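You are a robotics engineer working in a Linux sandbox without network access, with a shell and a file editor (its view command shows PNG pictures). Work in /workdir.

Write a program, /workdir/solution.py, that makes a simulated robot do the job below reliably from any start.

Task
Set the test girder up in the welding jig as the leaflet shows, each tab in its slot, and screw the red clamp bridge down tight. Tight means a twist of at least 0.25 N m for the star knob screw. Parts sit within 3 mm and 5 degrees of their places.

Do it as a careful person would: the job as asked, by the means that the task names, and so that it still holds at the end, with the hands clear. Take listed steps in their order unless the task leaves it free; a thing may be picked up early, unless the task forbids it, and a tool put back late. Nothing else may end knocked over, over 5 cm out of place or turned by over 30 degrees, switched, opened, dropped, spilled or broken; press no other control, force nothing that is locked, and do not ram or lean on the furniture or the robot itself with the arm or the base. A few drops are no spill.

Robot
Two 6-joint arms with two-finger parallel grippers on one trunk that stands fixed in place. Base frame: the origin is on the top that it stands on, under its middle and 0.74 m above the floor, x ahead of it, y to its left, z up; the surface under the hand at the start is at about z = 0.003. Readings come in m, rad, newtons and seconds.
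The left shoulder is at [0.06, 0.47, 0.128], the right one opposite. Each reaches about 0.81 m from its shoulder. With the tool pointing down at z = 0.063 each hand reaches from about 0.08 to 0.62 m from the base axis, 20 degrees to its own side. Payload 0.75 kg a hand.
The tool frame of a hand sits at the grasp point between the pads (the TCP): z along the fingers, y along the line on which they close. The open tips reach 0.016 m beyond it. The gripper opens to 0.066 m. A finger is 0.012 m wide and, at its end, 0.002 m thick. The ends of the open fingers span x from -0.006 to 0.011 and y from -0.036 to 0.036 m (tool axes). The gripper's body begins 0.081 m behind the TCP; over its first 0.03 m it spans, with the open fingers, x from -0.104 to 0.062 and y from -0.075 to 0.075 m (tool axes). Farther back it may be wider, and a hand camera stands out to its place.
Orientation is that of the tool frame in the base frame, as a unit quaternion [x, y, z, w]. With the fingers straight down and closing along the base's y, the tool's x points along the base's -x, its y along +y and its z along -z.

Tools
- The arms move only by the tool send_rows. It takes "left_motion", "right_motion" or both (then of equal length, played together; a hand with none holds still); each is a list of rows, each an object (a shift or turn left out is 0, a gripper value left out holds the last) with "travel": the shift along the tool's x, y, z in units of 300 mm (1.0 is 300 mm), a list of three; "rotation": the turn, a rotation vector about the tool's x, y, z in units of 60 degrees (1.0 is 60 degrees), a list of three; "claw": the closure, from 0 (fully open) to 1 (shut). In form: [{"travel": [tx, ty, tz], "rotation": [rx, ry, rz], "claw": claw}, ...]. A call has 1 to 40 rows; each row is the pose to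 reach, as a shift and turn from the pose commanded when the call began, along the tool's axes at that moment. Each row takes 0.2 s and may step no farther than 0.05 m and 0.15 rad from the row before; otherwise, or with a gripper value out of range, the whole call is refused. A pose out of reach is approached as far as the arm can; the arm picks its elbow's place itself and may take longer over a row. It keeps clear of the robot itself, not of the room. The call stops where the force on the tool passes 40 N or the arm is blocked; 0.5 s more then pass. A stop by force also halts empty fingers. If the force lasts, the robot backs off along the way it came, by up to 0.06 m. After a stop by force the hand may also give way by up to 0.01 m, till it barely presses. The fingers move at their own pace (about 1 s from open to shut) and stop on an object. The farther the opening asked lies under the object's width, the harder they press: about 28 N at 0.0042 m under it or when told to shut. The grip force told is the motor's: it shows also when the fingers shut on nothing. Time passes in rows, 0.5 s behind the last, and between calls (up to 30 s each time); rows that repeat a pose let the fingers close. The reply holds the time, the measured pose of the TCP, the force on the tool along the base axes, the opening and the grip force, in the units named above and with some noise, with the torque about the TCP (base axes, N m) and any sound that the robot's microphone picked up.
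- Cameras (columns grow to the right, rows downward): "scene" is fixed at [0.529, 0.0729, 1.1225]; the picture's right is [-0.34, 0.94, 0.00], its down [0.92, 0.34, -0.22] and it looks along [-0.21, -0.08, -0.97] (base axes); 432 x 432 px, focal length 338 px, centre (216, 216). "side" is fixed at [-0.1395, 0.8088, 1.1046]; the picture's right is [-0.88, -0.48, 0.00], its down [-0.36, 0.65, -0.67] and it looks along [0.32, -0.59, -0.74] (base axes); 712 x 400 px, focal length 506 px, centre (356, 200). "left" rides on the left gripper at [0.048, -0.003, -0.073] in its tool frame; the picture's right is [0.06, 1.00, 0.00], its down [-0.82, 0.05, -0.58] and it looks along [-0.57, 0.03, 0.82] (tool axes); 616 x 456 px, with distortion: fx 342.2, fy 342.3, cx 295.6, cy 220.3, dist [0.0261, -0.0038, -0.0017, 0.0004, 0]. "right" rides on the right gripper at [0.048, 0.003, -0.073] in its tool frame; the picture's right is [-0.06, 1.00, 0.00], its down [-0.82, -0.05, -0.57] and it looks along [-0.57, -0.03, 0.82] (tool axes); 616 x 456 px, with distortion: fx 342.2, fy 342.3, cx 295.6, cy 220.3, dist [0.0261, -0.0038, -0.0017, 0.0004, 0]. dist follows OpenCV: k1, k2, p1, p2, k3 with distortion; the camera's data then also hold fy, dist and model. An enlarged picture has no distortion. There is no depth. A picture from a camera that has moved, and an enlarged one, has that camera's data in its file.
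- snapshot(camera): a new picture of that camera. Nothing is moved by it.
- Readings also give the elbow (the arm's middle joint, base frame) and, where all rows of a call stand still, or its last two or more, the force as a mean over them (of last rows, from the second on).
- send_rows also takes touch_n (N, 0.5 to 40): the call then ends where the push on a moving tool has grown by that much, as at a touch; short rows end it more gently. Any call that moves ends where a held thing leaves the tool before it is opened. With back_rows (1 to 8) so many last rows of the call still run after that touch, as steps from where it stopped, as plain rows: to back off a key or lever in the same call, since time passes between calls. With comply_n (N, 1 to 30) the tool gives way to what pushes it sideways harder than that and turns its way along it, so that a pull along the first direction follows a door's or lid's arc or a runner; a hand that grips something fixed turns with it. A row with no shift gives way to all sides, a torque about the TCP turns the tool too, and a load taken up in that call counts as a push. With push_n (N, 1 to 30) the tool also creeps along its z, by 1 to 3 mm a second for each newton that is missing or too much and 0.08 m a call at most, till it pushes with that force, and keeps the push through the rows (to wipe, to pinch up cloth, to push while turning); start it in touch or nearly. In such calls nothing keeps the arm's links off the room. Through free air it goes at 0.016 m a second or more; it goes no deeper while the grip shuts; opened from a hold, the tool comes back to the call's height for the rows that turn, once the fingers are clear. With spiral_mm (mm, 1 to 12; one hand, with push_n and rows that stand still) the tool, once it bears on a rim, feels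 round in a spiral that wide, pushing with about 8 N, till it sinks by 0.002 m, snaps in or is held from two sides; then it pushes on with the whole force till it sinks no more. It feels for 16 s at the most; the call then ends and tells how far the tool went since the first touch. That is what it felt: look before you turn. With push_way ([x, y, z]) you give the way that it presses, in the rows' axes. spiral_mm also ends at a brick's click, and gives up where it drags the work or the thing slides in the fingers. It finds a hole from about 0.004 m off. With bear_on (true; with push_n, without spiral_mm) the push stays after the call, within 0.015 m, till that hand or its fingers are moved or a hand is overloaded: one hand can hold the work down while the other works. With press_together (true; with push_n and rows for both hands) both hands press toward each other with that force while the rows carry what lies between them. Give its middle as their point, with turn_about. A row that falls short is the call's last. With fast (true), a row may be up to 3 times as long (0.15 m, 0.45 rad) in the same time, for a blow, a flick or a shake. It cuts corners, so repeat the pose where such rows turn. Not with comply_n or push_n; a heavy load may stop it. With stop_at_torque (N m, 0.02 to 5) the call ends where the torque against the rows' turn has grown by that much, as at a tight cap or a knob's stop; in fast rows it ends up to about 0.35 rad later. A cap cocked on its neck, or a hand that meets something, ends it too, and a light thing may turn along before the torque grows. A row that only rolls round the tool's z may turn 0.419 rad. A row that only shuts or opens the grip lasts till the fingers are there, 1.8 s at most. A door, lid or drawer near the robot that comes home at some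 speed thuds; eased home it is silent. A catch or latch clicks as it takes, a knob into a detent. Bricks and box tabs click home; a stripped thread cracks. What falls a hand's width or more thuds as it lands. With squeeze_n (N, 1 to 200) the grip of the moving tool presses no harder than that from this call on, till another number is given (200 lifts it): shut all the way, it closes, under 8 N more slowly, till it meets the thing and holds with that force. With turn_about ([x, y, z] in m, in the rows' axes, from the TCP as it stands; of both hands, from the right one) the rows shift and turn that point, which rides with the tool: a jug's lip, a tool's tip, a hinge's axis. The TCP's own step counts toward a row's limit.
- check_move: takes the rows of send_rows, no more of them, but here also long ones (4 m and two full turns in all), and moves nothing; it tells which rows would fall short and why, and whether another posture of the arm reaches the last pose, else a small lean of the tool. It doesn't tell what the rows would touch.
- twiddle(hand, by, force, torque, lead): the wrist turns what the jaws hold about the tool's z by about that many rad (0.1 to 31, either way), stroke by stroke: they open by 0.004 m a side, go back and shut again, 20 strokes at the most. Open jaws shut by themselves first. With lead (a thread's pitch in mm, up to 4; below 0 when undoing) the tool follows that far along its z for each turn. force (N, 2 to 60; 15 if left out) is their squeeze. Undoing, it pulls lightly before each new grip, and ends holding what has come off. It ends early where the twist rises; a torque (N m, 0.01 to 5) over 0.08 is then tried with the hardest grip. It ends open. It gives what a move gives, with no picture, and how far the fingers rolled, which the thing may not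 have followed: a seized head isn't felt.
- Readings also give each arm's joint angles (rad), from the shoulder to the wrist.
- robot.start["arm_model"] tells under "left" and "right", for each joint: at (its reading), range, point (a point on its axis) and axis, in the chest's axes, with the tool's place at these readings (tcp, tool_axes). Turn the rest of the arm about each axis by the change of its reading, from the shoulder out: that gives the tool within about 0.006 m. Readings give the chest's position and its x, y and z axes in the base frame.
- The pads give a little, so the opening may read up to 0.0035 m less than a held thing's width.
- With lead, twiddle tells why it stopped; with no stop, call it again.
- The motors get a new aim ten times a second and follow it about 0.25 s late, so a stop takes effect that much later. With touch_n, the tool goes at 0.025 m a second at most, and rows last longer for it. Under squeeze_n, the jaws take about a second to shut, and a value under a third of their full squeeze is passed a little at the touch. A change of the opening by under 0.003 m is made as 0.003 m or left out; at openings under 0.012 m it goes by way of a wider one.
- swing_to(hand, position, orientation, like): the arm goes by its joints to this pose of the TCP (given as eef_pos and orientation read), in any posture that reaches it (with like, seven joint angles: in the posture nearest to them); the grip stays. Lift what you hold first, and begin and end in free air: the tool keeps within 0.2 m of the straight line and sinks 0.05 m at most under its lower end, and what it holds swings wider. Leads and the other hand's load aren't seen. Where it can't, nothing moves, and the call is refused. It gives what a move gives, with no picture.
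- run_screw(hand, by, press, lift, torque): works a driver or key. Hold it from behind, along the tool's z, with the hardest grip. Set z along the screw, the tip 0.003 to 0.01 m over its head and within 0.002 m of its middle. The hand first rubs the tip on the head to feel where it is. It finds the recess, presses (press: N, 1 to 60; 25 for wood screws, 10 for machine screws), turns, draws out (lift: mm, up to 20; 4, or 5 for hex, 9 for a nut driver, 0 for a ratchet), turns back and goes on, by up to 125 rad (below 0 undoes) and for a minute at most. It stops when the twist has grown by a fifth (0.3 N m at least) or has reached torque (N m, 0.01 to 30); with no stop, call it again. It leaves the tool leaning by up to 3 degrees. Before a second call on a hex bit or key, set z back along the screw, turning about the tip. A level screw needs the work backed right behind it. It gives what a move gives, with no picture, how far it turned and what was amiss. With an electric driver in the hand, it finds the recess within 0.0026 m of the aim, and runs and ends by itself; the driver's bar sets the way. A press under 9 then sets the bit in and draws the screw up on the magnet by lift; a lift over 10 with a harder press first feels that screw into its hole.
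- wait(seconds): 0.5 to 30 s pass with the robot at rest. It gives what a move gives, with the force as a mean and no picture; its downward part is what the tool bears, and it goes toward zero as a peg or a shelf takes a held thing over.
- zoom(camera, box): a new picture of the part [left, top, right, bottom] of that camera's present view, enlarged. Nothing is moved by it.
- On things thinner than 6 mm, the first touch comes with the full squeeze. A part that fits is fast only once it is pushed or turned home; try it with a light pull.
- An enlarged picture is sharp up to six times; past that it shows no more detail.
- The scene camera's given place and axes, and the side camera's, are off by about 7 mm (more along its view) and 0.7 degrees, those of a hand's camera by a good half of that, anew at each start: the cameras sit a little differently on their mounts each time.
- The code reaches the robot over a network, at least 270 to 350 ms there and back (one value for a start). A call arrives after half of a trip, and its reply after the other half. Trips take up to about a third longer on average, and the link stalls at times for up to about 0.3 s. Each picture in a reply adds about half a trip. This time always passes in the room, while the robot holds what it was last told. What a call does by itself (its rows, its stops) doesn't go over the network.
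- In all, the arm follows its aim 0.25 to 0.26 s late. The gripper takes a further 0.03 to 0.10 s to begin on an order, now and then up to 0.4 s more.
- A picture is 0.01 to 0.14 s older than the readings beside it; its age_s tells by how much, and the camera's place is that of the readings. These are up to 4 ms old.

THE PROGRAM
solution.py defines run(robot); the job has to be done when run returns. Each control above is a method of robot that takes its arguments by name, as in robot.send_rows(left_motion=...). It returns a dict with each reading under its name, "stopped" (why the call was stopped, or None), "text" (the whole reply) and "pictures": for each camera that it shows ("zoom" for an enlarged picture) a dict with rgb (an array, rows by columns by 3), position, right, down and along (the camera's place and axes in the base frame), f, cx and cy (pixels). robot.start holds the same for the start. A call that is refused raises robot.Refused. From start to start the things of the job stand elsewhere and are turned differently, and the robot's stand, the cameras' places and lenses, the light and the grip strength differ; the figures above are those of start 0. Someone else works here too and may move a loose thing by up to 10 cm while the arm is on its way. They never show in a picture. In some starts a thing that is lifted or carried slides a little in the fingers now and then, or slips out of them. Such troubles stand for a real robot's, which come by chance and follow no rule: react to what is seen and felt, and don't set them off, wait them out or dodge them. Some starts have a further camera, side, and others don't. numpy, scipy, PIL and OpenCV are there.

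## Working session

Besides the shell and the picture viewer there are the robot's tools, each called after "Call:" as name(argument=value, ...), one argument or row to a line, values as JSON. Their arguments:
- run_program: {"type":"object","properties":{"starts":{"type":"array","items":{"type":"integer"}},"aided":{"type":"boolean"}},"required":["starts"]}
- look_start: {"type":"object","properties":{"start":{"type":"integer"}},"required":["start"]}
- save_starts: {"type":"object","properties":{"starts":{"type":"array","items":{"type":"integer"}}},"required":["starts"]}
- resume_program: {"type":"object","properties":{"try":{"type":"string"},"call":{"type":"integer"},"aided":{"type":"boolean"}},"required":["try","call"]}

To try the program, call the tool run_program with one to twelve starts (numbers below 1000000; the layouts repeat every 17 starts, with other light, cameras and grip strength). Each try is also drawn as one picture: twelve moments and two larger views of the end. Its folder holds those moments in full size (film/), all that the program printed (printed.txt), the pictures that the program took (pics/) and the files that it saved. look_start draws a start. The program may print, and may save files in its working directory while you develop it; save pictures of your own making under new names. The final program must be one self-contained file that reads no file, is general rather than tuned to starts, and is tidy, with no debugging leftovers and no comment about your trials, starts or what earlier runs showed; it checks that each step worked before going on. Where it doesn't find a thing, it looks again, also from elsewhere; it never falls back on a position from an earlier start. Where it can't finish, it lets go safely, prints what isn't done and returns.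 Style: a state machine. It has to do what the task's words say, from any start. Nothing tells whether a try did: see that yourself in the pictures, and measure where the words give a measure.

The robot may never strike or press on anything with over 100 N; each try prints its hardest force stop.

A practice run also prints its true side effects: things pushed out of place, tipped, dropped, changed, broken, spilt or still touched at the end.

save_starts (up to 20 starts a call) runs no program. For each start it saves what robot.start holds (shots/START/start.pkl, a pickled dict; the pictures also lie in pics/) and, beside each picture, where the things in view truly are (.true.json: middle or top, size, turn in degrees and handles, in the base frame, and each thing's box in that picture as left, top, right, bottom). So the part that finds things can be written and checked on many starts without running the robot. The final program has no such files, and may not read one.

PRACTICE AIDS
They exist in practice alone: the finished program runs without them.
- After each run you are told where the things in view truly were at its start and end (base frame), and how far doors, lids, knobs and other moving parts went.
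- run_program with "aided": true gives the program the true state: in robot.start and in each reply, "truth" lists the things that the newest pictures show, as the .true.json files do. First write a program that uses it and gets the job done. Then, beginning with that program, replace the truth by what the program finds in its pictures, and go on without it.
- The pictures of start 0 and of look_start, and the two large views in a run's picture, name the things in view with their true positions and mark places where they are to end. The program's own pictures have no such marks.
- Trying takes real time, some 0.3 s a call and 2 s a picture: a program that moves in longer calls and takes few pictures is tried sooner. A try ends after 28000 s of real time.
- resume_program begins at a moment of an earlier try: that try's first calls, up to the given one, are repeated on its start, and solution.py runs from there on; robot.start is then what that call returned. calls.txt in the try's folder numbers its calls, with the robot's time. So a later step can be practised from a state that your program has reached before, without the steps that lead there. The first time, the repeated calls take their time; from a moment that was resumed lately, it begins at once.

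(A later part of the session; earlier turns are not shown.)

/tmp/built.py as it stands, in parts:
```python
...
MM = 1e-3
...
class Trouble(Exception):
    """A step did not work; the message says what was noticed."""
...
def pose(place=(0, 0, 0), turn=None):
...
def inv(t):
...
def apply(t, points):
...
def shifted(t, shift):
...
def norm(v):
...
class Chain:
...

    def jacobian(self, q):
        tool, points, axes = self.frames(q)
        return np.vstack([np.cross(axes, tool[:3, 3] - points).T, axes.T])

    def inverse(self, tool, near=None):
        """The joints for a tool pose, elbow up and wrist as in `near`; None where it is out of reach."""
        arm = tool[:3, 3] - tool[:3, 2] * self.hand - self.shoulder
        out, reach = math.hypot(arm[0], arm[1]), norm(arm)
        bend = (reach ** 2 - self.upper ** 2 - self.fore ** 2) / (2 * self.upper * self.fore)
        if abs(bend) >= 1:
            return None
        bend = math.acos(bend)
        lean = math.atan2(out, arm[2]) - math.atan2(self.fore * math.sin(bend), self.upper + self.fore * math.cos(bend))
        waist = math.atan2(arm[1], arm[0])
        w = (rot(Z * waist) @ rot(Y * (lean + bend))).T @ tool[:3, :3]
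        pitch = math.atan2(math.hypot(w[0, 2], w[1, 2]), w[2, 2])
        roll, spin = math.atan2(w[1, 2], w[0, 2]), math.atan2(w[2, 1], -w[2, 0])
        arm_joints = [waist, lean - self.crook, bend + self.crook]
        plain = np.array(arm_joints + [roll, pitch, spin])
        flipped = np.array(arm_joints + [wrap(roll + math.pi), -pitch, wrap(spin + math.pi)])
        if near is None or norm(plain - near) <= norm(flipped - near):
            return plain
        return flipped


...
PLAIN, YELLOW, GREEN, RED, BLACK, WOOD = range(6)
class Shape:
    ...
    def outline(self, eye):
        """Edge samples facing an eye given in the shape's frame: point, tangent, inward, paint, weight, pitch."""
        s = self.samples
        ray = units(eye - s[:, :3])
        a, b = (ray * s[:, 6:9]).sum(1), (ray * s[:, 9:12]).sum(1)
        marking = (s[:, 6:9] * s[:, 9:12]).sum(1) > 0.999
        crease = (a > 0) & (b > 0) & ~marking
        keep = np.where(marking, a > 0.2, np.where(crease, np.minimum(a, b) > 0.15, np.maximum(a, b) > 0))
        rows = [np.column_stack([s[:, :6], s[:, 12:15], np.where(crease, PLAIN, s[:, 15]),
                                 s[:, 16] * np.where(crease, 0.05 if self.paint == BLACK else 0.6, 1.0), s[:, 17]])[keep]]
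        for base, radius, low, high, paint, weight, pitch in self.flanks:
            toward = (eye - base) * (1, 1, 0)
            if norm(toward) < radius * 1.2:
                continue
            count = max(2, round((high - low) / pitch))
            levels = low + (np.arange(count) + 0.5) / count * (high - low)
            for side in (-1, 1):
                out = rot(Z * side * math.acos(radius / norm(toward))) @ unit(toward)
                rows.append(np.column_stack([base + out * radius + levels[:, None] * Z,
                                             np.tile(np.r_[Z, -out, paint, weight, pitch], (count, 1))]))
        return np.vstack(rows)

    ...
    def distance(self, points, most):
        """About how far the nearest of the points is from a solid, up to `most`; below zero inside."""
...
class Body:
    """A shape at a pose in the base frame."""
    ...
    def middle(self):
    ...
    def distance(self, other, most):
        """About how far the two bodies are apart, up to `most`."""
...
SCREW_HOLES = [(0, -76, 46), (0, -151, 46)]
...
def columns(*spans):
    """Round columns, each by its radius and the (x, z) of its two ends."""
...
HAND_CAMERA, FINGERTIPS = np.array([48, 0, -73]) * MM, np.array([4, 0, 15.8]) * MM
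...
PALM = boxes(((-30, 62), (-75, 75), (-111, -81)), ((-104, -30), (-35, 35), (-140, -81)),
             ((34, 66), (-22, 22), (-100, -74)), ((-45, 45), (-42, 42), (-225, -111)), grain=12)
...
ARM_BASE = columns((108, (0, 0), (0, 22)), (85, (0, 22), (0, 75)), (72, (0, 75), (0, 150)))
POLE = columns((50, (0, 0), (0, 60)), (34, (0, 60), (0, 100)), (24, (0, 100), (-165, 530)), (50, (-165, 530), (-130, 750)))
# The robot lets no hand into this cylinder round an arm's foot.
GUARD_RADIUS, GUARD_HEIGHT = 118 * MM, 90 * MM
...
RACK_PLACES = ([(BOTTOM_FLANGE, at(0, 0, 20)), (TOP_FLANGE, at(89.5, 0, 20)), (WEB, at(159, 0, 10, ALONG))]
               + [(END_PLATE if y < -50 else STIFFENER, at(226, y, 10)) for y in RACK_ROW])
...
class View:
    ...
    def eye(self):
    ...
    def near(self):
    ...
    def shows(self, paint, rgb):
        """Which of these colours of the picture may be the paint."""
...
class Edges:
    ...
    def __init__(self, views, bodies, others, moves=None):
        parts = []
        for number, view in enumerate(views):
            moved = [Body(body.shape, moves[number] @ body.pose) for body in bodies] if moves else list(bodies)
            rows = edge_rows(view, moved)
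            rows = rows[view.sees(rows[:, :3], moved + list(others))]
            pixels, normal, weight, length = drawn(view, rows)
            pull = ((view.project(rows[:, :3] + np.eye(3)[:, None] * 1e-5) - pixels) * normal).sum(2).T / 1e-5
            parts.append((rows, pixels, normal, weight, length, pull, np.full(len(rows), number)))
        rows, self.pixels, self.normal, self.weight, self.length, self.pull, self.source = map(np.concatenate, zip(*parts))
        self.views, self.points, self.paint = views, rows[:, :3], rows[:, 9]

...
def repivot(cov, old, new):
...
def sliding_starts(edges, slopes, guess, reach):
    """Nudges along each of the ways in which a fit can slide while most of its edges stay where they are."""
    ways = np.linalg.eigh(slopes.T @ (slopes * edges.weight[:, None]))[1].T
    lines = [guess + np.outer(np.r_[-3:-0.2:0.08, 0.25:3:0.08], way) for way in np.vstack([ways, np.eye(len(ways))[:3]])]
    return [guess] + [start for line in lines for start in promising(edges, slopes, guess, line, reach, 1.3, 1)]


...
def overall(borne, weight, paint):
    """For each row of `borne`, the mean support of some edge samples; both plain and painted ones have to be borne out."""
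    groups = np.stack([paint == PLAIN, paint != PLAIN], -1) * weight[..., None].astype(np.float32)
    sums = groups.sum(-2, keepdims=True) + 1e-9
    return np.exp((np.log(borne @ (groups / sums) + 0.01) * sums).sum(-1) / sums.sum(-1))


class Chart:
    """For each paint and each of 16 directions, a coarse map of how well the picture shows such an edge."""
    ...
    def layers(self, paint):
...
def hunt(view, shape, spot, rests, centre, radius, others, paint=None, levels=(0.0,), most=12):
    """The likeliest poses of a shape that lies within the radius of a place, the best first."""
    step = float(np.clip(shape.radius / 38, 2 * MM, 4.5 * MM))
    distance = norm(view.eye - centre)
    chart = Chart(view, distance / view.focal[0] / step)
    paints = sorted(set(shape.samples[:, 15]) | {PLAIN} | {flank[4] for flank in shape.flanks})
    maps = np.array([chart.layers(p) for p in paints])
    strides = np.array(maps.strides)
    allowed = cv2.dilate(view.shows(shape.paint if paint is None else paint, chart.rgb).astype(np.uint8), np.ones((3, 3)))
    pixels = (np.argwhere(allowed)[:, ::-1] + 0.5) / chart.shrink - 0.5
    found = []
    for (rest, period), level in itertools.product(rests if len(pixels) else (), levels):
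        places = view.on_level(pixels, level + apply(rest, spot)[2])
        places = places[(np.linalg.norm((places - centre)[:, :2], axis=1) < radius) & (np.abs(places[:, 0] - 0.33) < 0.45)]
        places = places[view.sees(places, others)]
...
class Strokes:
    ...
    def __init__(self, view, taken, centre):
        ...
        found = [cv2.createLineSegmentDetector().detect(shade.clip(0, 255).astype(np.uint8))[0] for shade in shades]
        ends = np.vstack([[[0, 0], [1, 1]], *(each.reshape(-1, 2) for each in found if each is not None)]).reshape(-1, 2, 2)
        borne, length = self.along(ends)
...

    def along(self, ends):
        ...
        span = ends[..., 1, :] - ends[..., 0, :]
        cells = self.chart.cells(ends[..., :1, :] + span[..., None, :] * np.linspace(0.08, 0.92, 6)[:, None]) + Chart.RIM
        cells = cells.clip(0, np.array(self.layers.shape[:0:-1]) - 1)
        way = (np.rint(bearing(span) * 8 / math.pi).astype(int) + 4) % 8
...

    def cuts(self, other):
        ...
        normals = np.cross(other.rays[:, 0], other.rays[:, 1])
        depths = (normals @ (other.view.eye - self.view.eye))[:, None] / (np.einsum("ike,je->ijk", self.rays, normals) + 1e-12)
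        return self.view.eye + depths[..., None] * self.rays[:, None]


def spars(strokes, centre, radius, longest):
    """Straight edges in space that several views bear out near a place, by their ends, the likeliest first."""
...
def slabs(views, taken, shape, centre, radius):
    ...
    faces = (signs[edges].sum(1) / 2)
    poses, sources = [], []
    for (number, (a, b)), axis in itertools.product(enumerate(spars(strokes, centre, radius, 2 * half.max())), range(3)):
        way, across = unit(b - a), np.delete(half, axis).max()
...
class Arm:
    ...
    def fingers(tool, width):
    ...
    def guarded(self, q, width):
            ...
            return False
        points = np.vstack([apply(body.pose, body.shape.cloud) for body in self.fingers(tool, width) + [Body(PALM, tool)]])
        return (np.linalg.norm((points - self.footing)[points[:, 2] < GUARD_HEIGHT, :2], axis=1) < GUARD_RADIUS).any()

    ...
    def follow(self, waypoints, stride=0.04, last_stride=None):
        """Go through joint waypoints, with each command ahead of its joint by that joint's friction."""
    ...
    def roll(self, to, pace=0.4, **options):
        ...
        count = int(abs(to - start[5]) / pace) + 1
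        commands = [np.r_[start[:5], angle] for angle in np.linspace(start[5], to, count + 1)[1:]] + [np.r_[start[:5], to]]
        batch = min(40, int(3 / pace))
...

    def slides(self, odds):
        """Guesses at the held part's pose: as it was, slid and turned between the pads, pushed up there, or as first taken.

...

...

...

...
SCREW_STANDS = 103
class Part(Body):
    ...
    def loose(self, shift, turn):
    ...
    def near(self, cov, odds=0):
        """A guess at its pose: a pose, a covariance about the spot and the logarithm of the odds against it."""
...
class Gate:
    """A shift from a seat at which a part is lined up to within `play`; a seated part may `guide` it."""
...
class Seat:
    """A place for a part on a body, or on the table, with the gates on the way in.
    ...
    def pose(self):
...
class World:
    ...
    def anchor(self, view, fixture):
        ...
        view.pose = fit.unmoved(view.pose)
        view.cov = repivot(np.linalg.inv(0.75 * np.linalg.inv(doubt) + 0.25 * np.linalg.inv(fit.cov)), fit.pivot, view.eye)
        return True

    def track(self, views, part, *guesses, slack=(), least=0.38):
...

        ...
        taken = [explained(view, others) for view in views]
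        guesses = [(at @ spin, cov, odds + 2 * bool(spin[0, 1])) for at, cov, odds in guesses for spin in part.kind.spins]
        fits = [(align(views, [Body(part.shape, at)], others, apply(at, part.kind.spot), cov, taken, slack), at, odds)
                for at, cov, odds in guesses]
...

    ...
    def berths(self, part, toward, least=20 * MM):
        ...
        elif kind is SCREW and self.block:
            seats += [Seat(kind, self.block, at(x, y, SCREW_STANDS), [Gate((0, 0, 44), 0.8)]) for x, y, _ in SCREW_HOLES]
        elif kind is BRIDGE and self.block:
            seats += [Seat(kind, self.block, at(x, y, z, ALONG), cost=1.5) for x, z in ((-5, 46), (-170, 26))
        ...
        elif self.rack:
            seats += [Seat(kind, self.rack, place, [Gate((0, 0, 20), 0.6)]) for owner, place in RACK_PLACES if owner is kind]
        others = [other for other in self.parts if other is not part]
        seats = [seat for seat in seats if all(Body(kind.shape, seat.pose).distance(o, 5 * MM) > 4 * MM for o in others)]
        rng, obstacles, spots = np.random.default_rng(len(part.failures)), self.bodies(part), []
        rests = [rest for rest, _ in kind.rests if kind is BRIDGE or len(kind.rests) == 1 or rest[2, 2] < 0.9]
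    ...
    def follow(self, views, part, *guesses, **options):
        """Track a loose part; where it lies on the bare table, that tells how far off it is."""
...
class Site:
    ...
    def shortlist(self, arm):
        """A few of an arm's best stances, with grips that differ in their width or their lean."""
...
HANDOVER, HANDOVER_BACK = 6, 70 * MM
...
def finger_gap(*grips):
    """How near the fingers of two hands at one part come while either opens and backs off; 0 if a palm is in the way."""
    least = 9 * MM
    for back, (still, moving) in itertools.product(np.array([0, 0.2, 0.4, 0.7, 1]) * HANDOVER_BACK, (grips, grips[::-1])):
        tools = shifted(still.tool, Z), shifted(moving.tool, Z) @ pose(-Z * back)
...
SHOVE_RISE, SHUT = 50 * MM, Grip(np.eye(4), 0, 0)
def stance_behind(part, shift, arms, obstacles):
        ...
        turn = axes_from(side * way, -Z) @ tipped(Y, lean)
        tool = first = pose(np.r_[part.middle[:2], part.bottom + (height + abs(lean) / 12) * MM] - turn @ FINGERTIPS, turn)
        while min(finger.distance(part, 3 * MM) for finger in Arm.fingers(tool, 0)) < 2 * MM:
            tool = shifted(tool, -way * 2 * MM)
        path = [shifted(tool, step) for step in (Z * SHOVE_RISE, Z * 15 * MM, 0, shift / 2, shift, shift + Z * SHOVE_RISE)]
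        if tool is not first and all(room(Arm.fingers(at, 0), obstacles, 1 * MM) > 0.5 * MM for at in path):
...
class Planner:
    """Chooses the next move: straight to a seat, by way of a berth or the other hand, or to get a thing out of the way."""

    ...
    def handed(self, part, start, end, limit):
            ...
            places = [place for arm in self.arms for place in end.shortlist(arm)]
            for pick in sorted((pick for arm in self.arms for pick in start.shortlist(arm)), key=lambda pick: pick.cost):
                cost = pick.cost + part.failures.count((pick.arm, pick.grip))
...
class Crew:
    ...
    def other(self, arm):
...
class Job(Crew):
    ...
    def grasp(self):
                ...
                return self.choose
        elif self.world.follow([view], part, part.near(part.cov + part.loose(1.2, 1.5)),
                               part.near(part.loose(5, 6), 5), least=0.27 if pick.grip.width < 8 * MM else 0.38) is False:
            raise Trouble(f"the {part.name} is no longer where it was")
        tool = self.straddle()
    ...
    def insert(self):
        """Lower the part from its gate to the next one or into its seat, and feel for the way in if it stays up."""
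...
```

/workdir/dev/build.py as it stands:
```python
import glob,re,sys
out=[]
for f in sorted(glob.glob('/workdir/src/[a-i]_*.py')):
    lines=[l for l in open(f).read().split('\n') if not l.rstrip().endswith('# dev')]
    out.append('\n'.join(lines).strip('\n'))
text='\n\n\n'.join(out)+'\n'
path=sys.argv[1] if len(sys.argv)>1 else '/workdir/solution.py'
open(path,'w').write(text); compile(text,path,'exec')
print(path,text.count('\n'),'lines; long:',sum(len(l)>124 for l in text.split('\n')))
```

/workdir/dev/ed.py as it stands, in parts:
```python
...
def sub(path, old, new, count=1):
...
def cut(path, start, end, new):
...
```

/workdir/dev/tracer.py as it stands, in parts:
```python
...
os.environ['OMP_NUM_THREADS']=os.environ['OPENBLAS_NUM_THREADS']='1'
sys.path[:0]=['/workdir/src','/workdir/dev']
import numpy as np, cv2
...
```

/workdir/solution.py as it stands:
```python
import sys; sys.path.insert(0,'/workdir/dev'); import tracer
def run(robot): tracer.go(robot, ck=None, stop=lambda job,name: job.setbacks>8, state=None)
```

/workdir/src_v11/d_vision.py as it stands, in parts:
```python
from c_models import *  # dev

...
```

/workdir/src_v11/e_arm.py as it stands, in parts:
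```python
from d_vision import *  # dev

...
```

```bash
cd /workdir; cat > /tmp/e.py <<'E'
import sys; sys.path.insert(0,'/workdir/dev')
from ed import *
cut('a_geom','    def jacobian(self, q):','    def inverse(self','')
sub('b_shape','''        rows = [np.column_stack([s[:, :6], s[:, 12:15], np.where(crease, PLAIN, s[:, 15]),
                                 s[:, 16] * np.where(crease, 0.05 if self.paint == BLACK else 0.6, 1.0), s[:, 17]])[keep]]''',
'''        weights = s[:, 16] * np.where(crease, 0.05 if self.paint == BLACK else 0.6, 1.0)
        rows = [np.column_stack([s[:, :6], s[:, 12:15], np.where(crease, PLAIN, s[:, 15]), weights, s[:, 17]])[keep]]''')
sub('c_models','POLE = columns((50, (0, 0), (0, 60)), (34, (0, 60), (0, 100)), (24, (0, 100), (-165, 530)), (50, (-165, 530), (-130, 750)))',
'''POLE = columns((50, (0, 0), (0, 60)), (34, (0, 60), (0, 100)), (24, (0, 100), (-165, 530)),
               (50, (-165, 530), (-130, 750)))''')
sub('d_vision','''        rows, self.pixels, self.normal, self.weight, self.length, self.pull, self.source = map(np.concatenate, zip(*parts))''',
'''        joined = map(np.concatenate, zip(*parts))
        rows, self.pixels, self.normal, self.weight, self.length, self.pull, self.source = joined''')
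sub('d_vision','''    lines = [guess + np.outer(np.r_[-3:-0.2:0.08, 0.25:3:0.08], way) for way in np.vstack([ways, np.eye(len(ways))[:3]])]''',
'''    steps = np.r_[-3:-0.2:0.08, 0.25:3:0.08]
    lines = [guess + np.outer(steps, way) for way in np.vstack([ways, np.eye(len(ways))[:3]])]''')
sub('d_vision','For each row of `borne`, the mean support of some edge samples; both plain and painted ones have to be borne out.',
'For each row of `borne`, the mean support of some edge samples; plain and painted ones both count.')
sub('d_vision','''    allowed = cv2.dilate(view.shows(shape.paint if paint is None else paint, chart.rgb).astype(np.uint8), np.ones((3, 3)))''',
'''    painted = view.shows(shape.paint if paint is None else paint, chart.rgb)
    allowed = cv2.dilate(painted.astype(np.uint8), np.ones((3, 3)))''')
sub('d_vision','''        places = places[(np.linalg.norm((places - centre)[:, :2], axis=1) < radius) & (np.abs(places[:, 0] - 0.33) < 0.45)]''',
'''        places = places[np.linalg.norm((places - centre)[:, :2], axis=1) < radius]
        places = places[np.abs(places[:, 0] - 0.33) < 0.45]''')
sub('d_vision','''        ends = np.vstack([[[0, 0], [1, 1]], *(each.reshape(-1, 2) for each in found if each is not None)]).reshape(-1, 2, 2)''',
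'''        points = [each.reshape(-1, 2) for each in found if each is not None]
        ends = np.vstack([[[0, 0], [1, 1]], *points]).reshape(-1, 2, 2)''')
sub('d_vision','''        cells = self.chart.cells(ends[..., :1, :] + span[..., None, :] * np.linspace(0.08, 0.92, 6)[:, None]) + Chart.RIM
        cells = cells.clip(0, np.array(self.layers.shape[:0:-1]) - 1)''',
'''        cells = self.chart.cells(ends[..., :1, :] + span[..., None, :] * np.linspace(0.08, 0.92, 6)[:, None])
        cells = (cells + Chart.RIM).clip(0, np.array(self.layers.shape[:0:-1]) - 1)''')
sub('d_vision','''        depths = (normals @ (other.view.eye - self.view.eye))[:, None] / (np.einsum("ike,je->ijk", self.rays, normals) + 1e-12)''',
'''        slants = np.einsum("ike,je->ijk", self.rays, normals) + 1e-12
        depths = (normals @ (other.view.eye - self.view.eye))[:, None] / slants''')
sub('d_vision','''    poses, sources = [], []
    for (number, (a, b)), axis in itertools.product(enumerate(spars(strokes, centre, radius, 2 * half.max())), range(3)):''',
'''    lines, poses, sources = spars(strokes, centre, radius, 2 * half.max()), [], []
    for (number, (a, b)), axis in itertools.product(enumerate(lines), range(3)):''')
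sub('e_arm','''        points = np.vstack([apply(body.pose, body.shape.cloud) for body in self.fingers(tool, width) + [Body(PALM, tool)]])''',
'''        hand = self.fingers(tool, width) + [Body(PALM, tool)]
        points = np.vstack([apply(body.pose, body.shape.cloud) for body in hand])''')
sub('e_arm','''        commands = [np.r_[start[:5], angle] for angle in np.linspace(start[5], to, count + 1)[1:]] + [np.r_[start[:5], to]]''',
'''        commands = [np.r_[start[:5], roll] for roll in [*np.linspace(start[5], to, count + 1)[1:], to]]''')
sub('e_arm',"Guesses at the held part's pose: as it was, slid and turned between the pads, pushed up there, or as first taken.",
"Guesses at the held part's pose: as it was, slid and turned between the pads, pushed up, or as first taken.")
sub('f_world','''        view.cov = repivot(np.linalg.inv(0.75 * np.linalg.inv(doubt) + 0.25 * np.linalg.inv(fit.cov)), fit.pivot, view.eye)''',
'''        known = 0.75 * np.linalg.inv(doubt) + 0.25 * np.linalg.inv(fit.cov)
        view.cov = repivot(np.linalg.inv(known), fit.pivot, view.eye)''')
sub('f_world','''        guesses = [(at @ spin, cov, odds + 2 * bool(spin[0, 1])) for at, cov, odds in guesses for spin in part.kind.spins]''',
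'''        guesses = [(at @ spin, cov, odds + 2 * bool(spin[0, 1]))
                   for at, cov, odds in guesses for spin in part.kind.spins]''')
sub('f_world','''            seats += [Seat(kind, self.block, at(x, y, SCREW_STANDS), [Gate((0, 0, 44), 0.8)]) for x, y, _ in SCREW_HOLES]''',
'''            seats += [Seat(kind, self.block, at(x, y, SCREW_STANDS), [Gate((0, 0, 44), 0.8)])
                      for x, y, _ in SCREW_HOLES]''')
sub('f_world','''            seats += [Seat(kind, self.rack, place, [Gate((0, 0, 20), 0.6)]) for owner, place in RACK_PLACES if owner is kind]''',
'''            seats += [Seat(kind, self.rack, place, [Gate((0, 0, 20), 0.6)])
                      for owner, place in RACK_PLACES if owner is kind]''')
sub('f_world','''        seats = [seat for seat in seats if all(Body(kind.shape, seat.pose).distance(o, 5 * MM) > 4 * MM for o in others)]''',
'''        seats = [seat for seat in seats
                 if all(Body(kind.shape, seat.pose).distance(o, 5 * MM) > 4 * MM for o in others)]''')
sub('g_plan',"How near the fingers of two hands at one part come while either opens and backs off; 0 if a palm is in the way.",
"How near two hands' fingers at one part come while either opens and backs off; 0 if a palm is in the way.")
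sub('g_plan','''    least = 9 * MM
    for back, (still, moving) in itertools.product(np.array([0, 0.2, 0.4, 0.7, 1]) * HANDOVER_BACK, (grips, grips[::-1])):''',
'''    least, backs = 9 * MM, np.array([0, 0.2, 0.4, 0.7, 1]) * HANDOVER_BACK
    for back, (still, moving) in itertools.product(backs, (grips, grips[::-1])):''')
sub('g_plan','''        tool = first = pose(np.r_[part.middle[:2], part.bottom + (height + abs(lean) / 12) * MM] - turn @ FINGERTIPS, turn)''',
'''        tips = np.r_[part.middle[:2], part.bottom + (height + abs(lean) / 12) * MM]
        tool = first = pose(tips - turn @ FINGERTIPS, turn)''')
sub('g_plan','''        path = [shifted(tool, step) for step in (Z * SHOVE_RISE, Z * 15 * MM, 0, shift / 2, shift, shift + Z * SHOVE_RISE)]''',
'''        steps = Z * SHOVE_RISE, Z * 15 * MM, 0, shift / 2, shift, shift + Z * SHOVE_RISE
        path = [shifted(tool, step) for step in steps]''')
sub('g_plan',"Chooses the next move: straight to a seat, by way of a berth or the other hand, or to get a thing out of the way.",
"Chooses the next move: straight to a seat, by way of a berth or the other hand, or to clear the way.")
sub('g_plan','''            for pick in sorted((pick for arm in self.arms for pick in start.shortlist(arm)), key=lambda pick: pick.cost):''',
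'''            picks = [pick for arm in self.arms for pick in start.shortlist(arm)]
            for pick in sorted(picks, key=lambda pick: pick.cost):''')
sub('i_job','''        elif self.world.follow([view], part, part.near(part.cov + part.loose(1.2, 1.5)),
                               part.near(part.loose(5, 6), 5), least=0.27 if pick.grip.width < 8 * MM else 0.38) is False:
            raise Trouble(f"the {part.name} is no longer where it was")''',
'''        else:
            guesses = part.near(part.cov + part.loose(1.2, 1.5)), part.near(part.loose(5, 6), 5)
            if self.world.follow([view], part, *guesses, least=0.27 if pick.grip.width < 8 * MM else 0.38) is False:
                raise Trouble(f"the {part.name} is no longer where it was")''')
E
python /tmp/e.py; awk 'length>120 {print FILENAME":"FNR": "$0}' src/*.py; grep -n "lines" src/d_vision.py | head -20; grep -n "picks" src/g_plan.py; sed -n 516,545p src/d_vision.py; python dev/build.py /tmp/built.py; python dev/unused.py /tmp/built.py
```

```text
305:    lines = [guess + np.outer(steps, way) for way in np.vstack([ways, np.eye(len(ways))[:3]])]
306:    return [guess] + [start for line in lines for start in promising(edges, slopes, guess, line, reach, 1.3, 1)]
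480:        """How well lines between pairs of pixels are borne out, and their lengths."""
488:        """The ends of the lines in space in which each straight edge meets each one of another view."""
523:    lines, poses, sources = spars(strokes, centre, radius, 2 * half.max()), [], []
524:    for (number, (a, b)), axis in itertools.product(enumerate(lines), range(3)):
558:        outlines, _ = cv2.findContours(view.shows(paint, view.smooth).astype(np.uint8), cv2.RETR_EXTERNAL,
560:        for outline in outlines:
363:            picks = [pick for arm in self.arms for pick in start.shortlist(arm)]
364:            for pick in sorted(picks, key=lambda pick: pick.cost):
def slabs(views, taken, shape, centre, radius):
    """The likeliest poses of a plate, however it lies, from those that lay one of its edges on a spar."""
    strokes = [Strokes(view, ways, centre) for view, ways in zip(views, taken)]
    middle, half = shape.corners[0].mean(0), np.ptp(shape.corners[0], axis=0) / 2
    signs = np.array(list(itertools.product((-1, 1), repeat=3)))
    edges = np.array([(i, j) for i, j in itertools.combinations(range(8), 2) if (signs[i] != signs[j]).sum() == 1])
    faces = (signs[edges].sum(1) / 2)
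    lines, poses, sources = spars(strokes, centre, radius, 2 * half.max()), [], []
    for (number, (a, b)), axis in itertools.product(enumerate(lines), range(3)):
        way, across = unit(b - a), np.delete(half, axis).max()
        if 2 * half[axis] > norm(b - a) - 4 * MM and across < 50 * MM:
            spins = Rotation.from_rotvec(np.outer(np.arange(0, 2 * math.pi, 1.4 * MM / across), way)).as_matrix()
            turns = spins @ turn_between(np.eye(3)[axis], way)
            for end, (corner, side) in itertools.product((a, b), ((axis + 1, 1), (axis + 1, -1))):
                sign = np.ones(3)
                sign[axis], sign[corner % 3] = -1 if end is a else 1, side
                poses.append(np.concatenate([turns, (end - turns @ (sign * half))[..., None]], 2))
                sources += [number] * len(turns)
    if not poses:
        return []
    poses, score = np.vstack(poses), 0
    corners = (signs * half) @ poses[..., :3].swapaxes(1, 2) + poses[:, None, :, 3]
    for each in strokes:
        eye = ((each.view.eye - poses[:, None, :, 3]) @ poses[..., :3])
        borne, length = each.along(each.view.project(corners)[:, edges])
        score = score + ((borne - 0.2) * length.clip(0, 400) * (eye * faces > half).any(2)).sum(1)
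    order = np.argsort(-score)
    order, kept = order[corners[order, :, 2].min(1) > -5 * MM], []
    leaders = order[np.sort(np.unique(np.array(sources)[order], return_index=True)[1])]
    for group, most in ((order[:600], 8), (leaders, 30)):
/tmp/built.py 3308 lines; long: 0
dups []
```

```bash
cd /workdir; cat src/g_plan.py
```

```text
from f_world import *  # dev

# ---------------------------------------------------------------- ways through the air

LEVERS = np.array([0.7, 0.7, 0.5, 0.25, 0.3, 0.15])
CRUISE = 70 * MM


def clearance(arm, q, obstacles, most, width=None):
    """How far an arm with what it holds is from the obstacles and from itself, up to `most`."""
    *hand, forearm, upper = arm.bodies(q, width)
    hand += [Body(arm.load.shape, hand[-1].pose @ arm.hold)] if arm.load else []
    most = room([forearm, upper], [body for body in obstacles if body is not arm.foot], most)
    return room(hand, obstacles + [upper], most)


def route(arm, goal, obstacles, keep):
    """Joint waypoints to the goal that stay `keep` from the obstacles, less near both ends; None if none is found."""
    def height(q):
        tool = arm.tool(q)
        return min(tool[2, 3] - 16 * MM, Body(arm.load.shape, tool @ arm.hold).bottom if arm.load else 1)

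    ends = np.array([(clearance(arm, q, obstacles, keep), height(q)) for q in (arm.q, goal)])
    if ends[1, 0] < 2 * MM:
        return None

    def spare(q):
        away = np.linalg.norm((q - np.array([arm.q, goal])) * LEVERS, axis=1)
        needed, floor = np.minimum((ends - 3 * MM + 0.15 * away[:, None]).min(0), (keep, CRUISE))
        return min(clearance(arm, q, obstacles, needed + 50 * MM) - needed, height(q) - floor)

    def free(a, b):
        share, length = 0.0, np.abs(b - a) @ LEVERS + 1e-9
        while share < 1:
            left = spare(a + (b - a) * share)
            if left < 0:
                return False
            share += (left + 8 * MM) / length
        return True

    def raised(q, by):
        return q - np.array([0, by, 0, 0, -by * (q[4] < 1.5), 0])

    rng, known = np.random.default_rng(0), {}
    nodes = [arm.q, goal]
    fresh = [raised(q, by) for q in (arm.q, goal, (arm.q + goal) / 2) for by in (0.12, 0.3, 0.55)]
    fresh += [arm.solve(arm.tool(q) @ pose(-Z * back)) for q in (arm.q, goal) for back in (0.05, 0.12)]
    for _ in range(4):
        nodes += [q for q in fresh if q is not None and arm.margin(q) > 0.03 and spare(q) > 0]
        scaled = np.array(nodes) * LEVERS
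        lengths = np.linalg.norm(scaled[:, None] - scaled, axis=2) + 0.04
        for _ in range(60):
            for (i, j), is_free in known.items():
                lengths[i, j] = lengths[j, i] = lengths[i, j] * is_free
            before = dijkstra(lengths, indices=1, return_predecessors=True)[1]
            if before[0] < 0:
                break
            path = [0]
            while path[-1] != 1:
                path.append(before[path[-1]])
            for leg in zip(path, path[1:]):
                if leg not in known:
                    known[leg] = free(nodes[leg[0]], nodes[leg[1]])
                if not known[leg]:
                    break
            else:
                return [nodes[i] for i in path[1:]]
        fresh = [raised(arm.q + (goal - arm.q) * rng.random(), 0.6 * rng.random()) + rng.normal(size=6) * 0.3
                 for _ in range(20)]
    return None


# ---------------------------------------------------------------- places to look from

def outlooks(arm, target, distances, elevations, rolls=(0, 180)):
    """Joint readings at which the hand's camera has the target between and beyond the fingers."""
    out = []
    for distance, elevation, azimuth, roll in itertools.product(distances, elevations, range(0, 360, 20), rolls):
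        turn = rot(Z * azimuth * DEG) @ rot(Y * (90 + elevation) * DEG)
        eye = target - turn[:, 2] * distance
        turn = turn @ rot(Z * roll * DEG) @ rot(Y * 24 * DEG)
        q = arm.solve(pose(eye - turn @ arm.eye[:3, 3], turn), 0.12, False)
        if q is not None and abs(q[3]) < 2:
            out.append(q)
    return out


def vantage(arm, options, merit, subject, obstacles, keep, hiders=None):
    """Of the options with room for the arm, the best by its merit times the share of the subject in sight."""
    best, lens = (0, None), arm.lens
    for bound, q in sorted(((merit(q), q) for q in options), key=lambda entry: -entry[0]):
        if bound <= best[0]:
            break
        if clearance(arm, q, obstacles, keep, OPEN) >= keep:
            lens.pose = arm.camera(q)
            lens.blind = arm.fingers(lens.pose @ inv(arm.eye), OPEN)
            points = edge_rows(lens, [subject])[:, :3]
            points = points[::len(points) // 60 + 1]
            share = lens.sees(points, obstacles if hiders is None else hiders).mean()
            best = max(best, (bound * min(1.0, share / 0.75) ** 2, q), key=lambda entry: entry[0])
    return best[1]


# ---------------------------------------------------------------- picking and placing

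# The bridge and fallen plates may be taken a little askew if need be; they come square as the fingers close.
SKEWS = [nudged(np.eye(4), np.r_[0, 0, 0, X * skew * DEG], PINCH / 2) for skew in (0, -7, 7, -13, 13)]


class Stance:
    """One arm at a part with one grip: how wide it opens, how far it backs off and how far it lifts."""

    def __init__(self, arm, grip, local, at, q, cost):
        self.arm, self.grip, self.local, self.at, self.tool, self.q = arm, grip, local, at, at @ local, q
        stretch, upward_gaze = max(0.0, 1.25 - q[2]), max(0.0, self.tool[2, :3] @ arm.eye[:3, 2] + 0.55)
        self.cost = (cost + grip.cost / 2 + 0.05 / arm.margin(q) + 0.2 * q[3] ** 2 + 0.03 * q[5] ** 2
                     + 10 * stretch ** 2 + 3 * upward_gaze)
        self.opening = self.back = self.rise = None

    def vet(self, body, obstacles, slack):
        """Work out the ways in and out; returns what tight room adds to the cost, or None where there is none."""
        arm, tool, width = self.arm, self.tool, self.grip.width
        if room(arm.fingers(tool, width), obstacles, 0) < -slack or not self.arm_fits(tool, obstacles + [body]):
            return None
        for play in np.array([9, 6, 4, 2.5]) * MM:
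            self.opening = min(OPEN, width + 2 * play)
            self.back = not arm.guarded(self.q, self.opening) and self.way_out(body, obstacles, slack, play / 3)
            if self.back:
                break
        else:
            return None
        for self.rise in np.arange(20, 150, 10) * MM:
            lifted = shifted(tool, Z * self.rise)
            fingers = arm.fingers(lifted, width)
            if room(fingers, obstacles, 2 * MM) < 2 * MM - slack or not self.arm_fits(lifted, obstacles):
                return None
            if room(fingers + [Body(body.shape, shifted(body.pose, Z * self.rise))], obstacles, 13 * MM) > 12 * MM:
                return (9 * MM / play - 1) * 0.6
        return None

    def arm_fits(self, tool, obstacles):
        q = self.arm.solve(tool, min(0.04, self.arm.margin(self.q) / 2), False)
        if q is None or np.abs(q - self.q).max() > 1 or self.arm.guarded(q, self.grip.width):
            return False
        palm, *limbs = self.arm.links(q)[1]
        return (room([palm], obstacles + limbs[1:], 8 * MM) >= 8 * MM
                and room(limbs, [body for body in obstacles if body is not self.arm.foot], 12 * MM) >= 12 * MM)

    def way_out(self, body, obstacles, slack, needed):
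        """How far the open hand backs off till it is well clear, or None."""
        for back in np.array([0, 8, 18, 30, 45, 60, 80, 100]) * MM:
            tool = self.tool @ pose(-Z * back)
            free = room(self.arm.fingers(shifted(tool, Z * (3 * MM + slack)), self.opening), obstacles, 16 * MM)
            own = room(self.arm.fingers(tool, self.opening), [body], 16 * MM) if back else 0
            if free < needed or own < 0 or (back > 40 * MM and not self.arm_fits(tool, obstacles + [body])):
                return None
            if back > 40 * MM and min(free, own) > 15 * MM:
                return back
        return None


class Site:
    """A pose of a part, with the stances for it; they are vetted only when they are asked for.

    Stances are chosen with room to spare, which a `lenient` site does not ask for.
    """

    def __init__(self, kind, at, holds, obstacles, seat, lenient):
        self.body, self.obstacles, self.seat = Body(kind.shape, at), obstacles, seat
        self.slack, margin = (4 * MM, 0.025) if lenient else (0.3 * MM, 0.06)
        self.options, self.vetted = {}, {}
        skews = SKEWS if not seat and (kind is BRIDGE or (kind in UPRIGHT_PLATES and at[2, 2] < 0.95)) else SKEWS[:1]
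        for arm, grip in holds:
            stances = []
            for twin, skew in itertools.product(kind.twins, skews):
                local = twin @ grip.tool @ skew
                tool = at @ local
                q = arm.solve(tool, margin, False) if tool[2, 2] < 0.1 + 0.1 * lenient else None
                if q is not None:
                    stances.append(Stance(arm, grip, local, at, q, 14 * abs(skew[1, 2])))
            if stances:
                self.options[arm, grip] = sorted(stances, key=lambda stance: stance.cost)

    def stance(self, hold):
        if hold not in self.vetted:
            best = None
            for stance in self.options.get(hold, ()):
                if best and stance.cost >= best.cost:
                    break
                extra = stance.vet(self.body, self.obstacles, self.slack)
                if extra is not None:
                    stance.cost += extra
                    best = stance if not best or stance.cost < best.cost else best
            self.vetted[hold] = best
        return self.vetted[hold]

    @property
    def usable(self):
        return any(map(self.stance, self.options))

    def shortlist(self, arm):
        """A few of an arm's best stances, with grips that differ in their width or their lean."""
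        best = {}
        for hold in sorted(self.options, key=lambda hold: self.options[hold][0].cost):
            sort = hold[1].width, round(hold[1].tool[2, 2], 2)
            if hold[0] is arm and len(best) < 9 and sort not in best and self.stance(hold):
                best[sort] = self.stance(hold)
        return list(best.values())


class Move:
    """One carrying of a part to a seat; `cost` includes the moves that have to follow.

    It has no stance to `place` the part as long as that has yet to be handed over.
    """

    def __init__(self, part, pick, place, seat, cost):
        self.part, self.pick, self.place, self.seat, self.cost = part, pick, place, seat, cost


def cheapest_move(part, start, end, limit=math.inf):
    """The cheapest move between two sites, or None where there is none under the limit."""
    best = None
    bounds = {hold: start.options[hold][0].cost + end.options[hold][0].cost + part.failures.count(hold)
              for hold in start.options if hold in end.options}
    for hold in sorted(bounds, key=bounds.get):
        if bounds[hold] >= limit:
            break
        if end.stance(hold) and start.stance(hold):
            cost = start.stance(hold).cost + end.stance(hold).cost + part.failures.count(hold)
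            if cost < limit:
                best, limit = Move(part, start.stance(hold), end.stance(hold), end.seat, cost), cost
    return best


# ---------------------------------------------------------------- from hand to hand

HANDOVER, HANDOVER_BACK = 6, 70 * MM


def handover_opening(grip):
    return min(OPEN, grip.width + 13 * MM)


def finger_gap(*grips):
    """How near two hands' fingers at one part come while either opens and backs off; 0 if a palm is in the way."""
    least, backs = 9 * MM, np.array([0, 0.2, 0.4, 0.7, 1]) * HANDOVER_BACK
    for back, (still, moving) in itertools.product(backs, (grips, grips[::-1])):
        tools = shifted(still.tool, Z), shifted(moving.tool, Z) @ pose(-Z * back)
        fingers = Arm.fingers(tools[0], still.width), Arm.fingers(tools[1], handover_opening(moving))
        least = room(*fingers, least)
        palms = [Body(PALM, tool) for tool in tools]
        if least < 3 * MM or room(palms[:1], palms[1:] + fingers[1], 12 * MM) < 12 * MM:
            return 0.0
    return least


@functools.cache
def beside(kind, giver, taker):
    """The cost and the tool's pose on the part with which a second grip best joins the first one, or None."""
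    best = (math.inf, None)
    tools = [twin @ taker.tool for twin in kind.twins]
    spreads = np.array([angle(giver.tool[:3, 2], tool[:3, 2]) for tool in tools]) / DEG
    costs = ((spreads - 115) / 60) ** 2
    for i in np.argsort(costs):
        least = spreads[i] > 60 and costs[i] < best[0] - 0.2 and finger_gap(giver, Grip(tools[i], taker.width, 0))
        if least:
            best = min(best, (costs[i] + (9 * MM / least - 1), tools[i]), key=lambda entry: entry[0])
    return None if best[1] is None else best


class Handover:
    """The grip with which the other hand takes a part, and its stance at the seat unless it hands the part back."""

    def __init__(self, cost, grip, local, place):
        self.cost, self.grip, self.local, self.place = cost, grip, local, place


def cheapest_handover(part, arm, grip, places, limit=math.inf):
    """The first of one or two hand-overs that lead from an arm's grip to one of some stances, or None."""
    best = None
    square = [middle for middle in part.kind.grips if np.abs(middle.tool[:3, 2]).max() > 0.999]
    for place in sorted(places, key=lambda place: place.cost + HANDOVER * (place.arm is arm)):
        for grips in [[middle, place.grip] for middle in square] if place.arm is arm else [[place.grip]]:
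            cost = place.cost + sum(HANDOVER + each.cost / 2 for each in grips)
            cost += sum(failed is grips[0] for _, failed in part.failures)
            for giver, taker in zip([grip] + grips, grips):
                cost += (cost < limit and beside(part.kind, giver, taker) or [math.inf])[0]
            if cost < limit:
                local = beside(part.kind, grip, grips[0])[1]
                best, limit = Handover(cost, grips[0], local, None if place.arm is arm else place), cost
    return best


# ---------------------------------------------------------------- pushing

SHOVE_RISE, SHUT = 50 * MM, Grip(np.eye(4), 0, 0)


def stance_behind(part, shift, arms, obstacles):
    """The cheapest stance of shut fingers from which they can push a part along by a shift, or None."""
    way, stances = unit(shift), []
    for side, lean, height in itertools.product((1, -1), (0, -25, 25), (2, 6, 12)):
        turn = axes_from(side * way, -Z) @ tipped(Y, lean)
        tips = np.r_[part.middle[:2], part.bottom + (height + abs(lean) / 12) * MM]
        tool = first = pose(tips - turn @ FINGERTIPS, turn)
        while min(finger.distance(part, 3 * MM) for finger in Arm.fingers(tool, 0)) < 2 * MM:
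            tool = shifted(tool, -way * 2 * MM)
        steps = Z * SHOVE_RISE, Z * 15 * MM, 0, shift / 2, shift, shift + Z * SHOVE_RISE
        path = [shifted(tool, step) for step in steps]
        if tool is not first and all(room(Arm.fingers(at, 0), obstacles, 1 * MM) > 0.5 * MM for at in path):
            joints = {arm: arm.solve(tool) for arm in arms}
            stances += [(Stance(arm, SHUT, np.eye(4), tool, q, height / 10 + abs(lean) / 20), path)
                        for arm, q in joints.items() if q is not None]
    stances.sort(key=lambda entry: entry[0].cost)
    return next((stance for stance, path in stances if all(stance.arm_fits(at, obstacles) for at in path)), None)


# ---------------------------------------------------------------- the next move

class Planner:
    """Chooses the next move: straight to a seat, by way of a berth or the other hand, or to clear the way."""

    RELAY = 4

    def __init__(self, world, arms):
        self.world, self.arms = world, arms

    def site(self, part, seat=None, without=(), holds=None, lenient=False):
        """Where a part lies, or a seat for it; it has no stances while a loose thing is in the part's own way."""
        at, obstacles = seat.pose if seat else part.pose, self.world.bodies(part, *without)
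        loose = [other for other in self.world.parts if not other.seat and other in obstacles]
        passage = [Body(part.shape, shifted(at, Z * height * MM)) for height in (0 if seat else 8, 16, 30)]
        if any(body.distance(other, 0) < (0 if seat else -2.5 * MM) for body in passage for other in loose):
            holds = []
        elif holds is None:
            arms = [arm for arm in self.arms if norm(at[:3, 3] - arm.chain.shoulder) < 0.85]
            holds = list(itertools.product(arms, part.kind.grips))
        return Site(part.kind, at, holds, obstacles, seat, lenient)

    def again(self, part, seat):
        start, end = self.site(part), self.site(part, seat)
        move = cheapest_move(part, start, end)
        return self.handed(part, start, end, move.cost if move else math.inf) or move

    def direct(self, parts, seats, without=()):
        best, ends = None, {}
        for part in parts:
            start = self.site(part, None, without)
            for seat in seats:
                near = norm(part.place - seat.pose[:3, 3]) < 0.15
                if near or seat not in ends:
                    end = self.site(part, seat, without)
                    ends.update({} if near else {seat: end})
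                best = cheapest_move(part, start, end if near else ends[seat], best.cost if best else math.inf) or best
        return best

    def handed(self, part, start, end, limit):
        """The cheapest move between two sites in which the part changes hands, or None."""
        best = None
        if limit > HANDOVER + 2:
            places = [place for arm in self.arms for place in end.shortlist(arm)]
            picks = [pick for arm in self.arms for pick in start.shortlist(arm)]
            for pick in sorted(picks, key=lambda pick: pick.cost):
                cost = pick.cost + part.failures.count((pick.arm, pick.grip))
                onward = cheapest_handover(part, pick.arm, pick.grip, places, limit - cost)
                if onward:
                    limit = cost + onward.cost
                    best = Move(part, pick, None, end.seat, limit)
        return best

    def relayed(self, part, start, end, limit, without):
        """The first of two moves that bring a part from one site to another by way of a berth, or None."""
        best = None
        for berth in self.world.berths(part, end.body.place):
            if berth.cost + self.RELAY + 1 > limit:
                break
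            site = self.site(part, berth, without)
            spare = limit - berth.cost - self.RELAY
            last = cheapest_move(part, site, end, spare)
            first = last and cheapest_move(part, start, site, spare - last.cost)
            if first:
                first.cost += last.cost + berth.cost + self.RELAY
                best, limit = first, first.cost
        return best

    def toward(self, parts, seats, without=()):
        """The cheapest first move of one of the parts toward one of the seats."""
        best = self.direct(parts, seats, without)
        if best and best.cost < self.RELAY + 2:
            return best
        pairs = sorted(itertools.product(parts, seats), key=lambda pair: norm(pair[0].place - pair[1].pose[:3, 3]))
        for part, seat in pairs:
            start, end = self.site(part, None, without), self.site(part, seat, without)
            if start.usable and end.usable:
                best = self.handed(part, start, end, best.cost if best else math.inf) or best
                best = self.relayed(part, start, end, best.cost if best else math.inf, without) or best
                if best:
                    break
        return best

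    def aside(self, part, holds=None):
        """The cheapest move of a part to a berth off the jig."""
        start, best = self.site(part, holds=holds), None
        for berth in self.world.berths(part, part.place):
            if berth.on is not self.world.jig and (not best or berth.cost < best.cost):
                move = cheapest_move(part, start, self.site(part, berth, holds=holds))
                if move:
                    move.cost += berth.cost
                    best = move if not best or move.cost < best.cost else best
        return best

    def held(self, arm, grip, seats):
        """The cheapest move of what an arm holds, as it now lies in the fingers, to one of the seats."""
        hold, best = (arm, Grip(inv(arm.hold), grip.width, 0)), None
        for seat in seats:
            if not best or seat.cost < best[0]:
                place = self.site(arm.load, seat, holds=[hold], lenient=True).stance(hold)
                if place and (not best or seat.cost + place.cost < best[0]):
                    best = (seat.cost + place.cost, place, seat)
        return best and best[1:]

    def meeting(self, giver, taker, grip, handover):
        """The stances of the giver and the taker for a hand-over in free air, or None."""
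        part, jig, obstacles = giver.load, self.world.jig, self.world.bodies(giver.load)
        hands = {giver: (grip, inv(giver.hold)), taker: (handover.grip, handover.local)}
        left, right = (hands[arm][1][:3, 2] for arm in self.arms)
        frame = axes_from(right - left, left + right + 1e-3 * handover.local[:3, 0])
        places = []
        for tilt, pitch, *place in itertools.product((0, -20, 20), (180, 150, 120), (0.16, 0.24, 0.32, 0.4),
                                                     (-0.2, -0.1, 0, 0.1, 0.2), (0.15, 0.21, 0.28)):
            turn = tipped(X, tilt) @ tipped(Y, pitch) @ frame.T
            beyond = jig.shape.distance(apply(inv(jig.pose), [(*place[:2], 0.015)]), 0.1)
            places.append((pose(place - turn @ part.kind.spot, turn), 5 * place[2] - 15 * beyond))
        options = []
        for at, cost in places:
            joints = [arm.solve(at @ local, 0.1) for arm, (_, local) in hands.items()]
            if all(q is not None for q in joints):
                pair = [Stance(arm, *hands[arm], at, q, cost) for arm, q in zip(hands, joints)]
                options.append((pair[0].cost + pair[1].cost - cost, pair))

        def fits(stance, other):
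            arm, there = stance.arm, other.arm.bodies(other.q)
            stance.opening, stance.back = handover_opening(stance.grip), HANDOVER_BACK
            backed = arm.solve(stance.tool @ pose(-Z * stance.back))
            return backed is not None and np.abs(backed - stance.q).max() < 0.8 and all(
                min(clearance(arm, q, obstacles, 30 * MM), room(arm.bodies(q)[3:], there, 30 * MM)) == 30 * MM
                for q in (stance.q, backed))

        options.sort(key=lambda option: option[0])
        return next((pair for _, pair in options if fits(*pair) and fits(*pair[::-1])), None)

    def next_move(self, seats):
        loose = [part for part in self.world.parts if not part.seat]
        parts = [part for part in loose if part.kind is seats[0].kind]
        alike = [part for part in self.world.parts if part.seat and part.kind is seats[0].kind]
        move = self.toward(parts, seats)
        if move:
            return move
        wanted = parts + [Body(seat.kind.shape, shifted(seat.pose, Z * 30 * MM)) for seat in seats]
        gaps = {other: min(other.distance(body, 0.1) for body in wanted + [self.world.jig] if body is not other)
                for other in loose}
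        for other in sorted(gaps, key=gaps.get)[:4]:
            if gaps[other] < 0.1 and self.toward([part for part in parts if part is not other], seats, [other]):
                move = self.aside(other)
                if move:
                    return move
        return self.direct([part for part in alike if self.toward(parts, [part.seat], [part])], seats)

    def next_shove(self, seats):
        """A part that holds the job up, a stance behind it and the shift by which it is best pushed; or None."""
        wanted = [Body(seat.kind.shape, seat.pose) for seat in seats]
        parts = [part for part in self.world.parts if not part.seat and (
            part.kind is seats[0].kind or min(part.distance(body, 0.03) for body in wanted) < 0.03)]
        for part in sorted(parts, key=lambda part: self.site(part).usable):
            obstacles, options = self.world.bodies(part), []
            for turn in range(0, 360, 20):
                shifts = list(itertools.takewhile(
                    lambda shift: room([Body(part.shape, shifted(part.pose, shift + Z * 4 * MM))], obstacles, 0) >= 0,
                    [tipped(Z, turn) @ X * length * MM for length in (7, 15, 25, 35, 50)]))
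                stance = len(shifts) > 1 and stance_behind(part, shifts[-1], self.arms, obstacles)
                if stance:
                    there = self.site(part, Seat(part.kind, None, shifted(part.pose, shifts[-1])))
                    options.append((stance.cost - len(shifts) - 10 * there.usable, stance, shifts[-1]))
            if options:
                return part, *min(options, key=lambda option: option[0])[1:]
        return None
```

```bash
cd /workdir; python dev/build.py; cd /tmp && python -c "
import importlib.util,sys
s=importlib.util.spec_from_file_location('solution','/workdir/solution.py'); m=importlib.util.module_from_spec(s); s.loader.exec_module(m); print(m.run)"; cd /workdir; grep -nE "open\(|pickle|/workdir|truth|# dev" solution.py
```

```text
/workdir/solution.py 3308 lines; long: 0
<function run at 0x7f3fbac7cc20>
```

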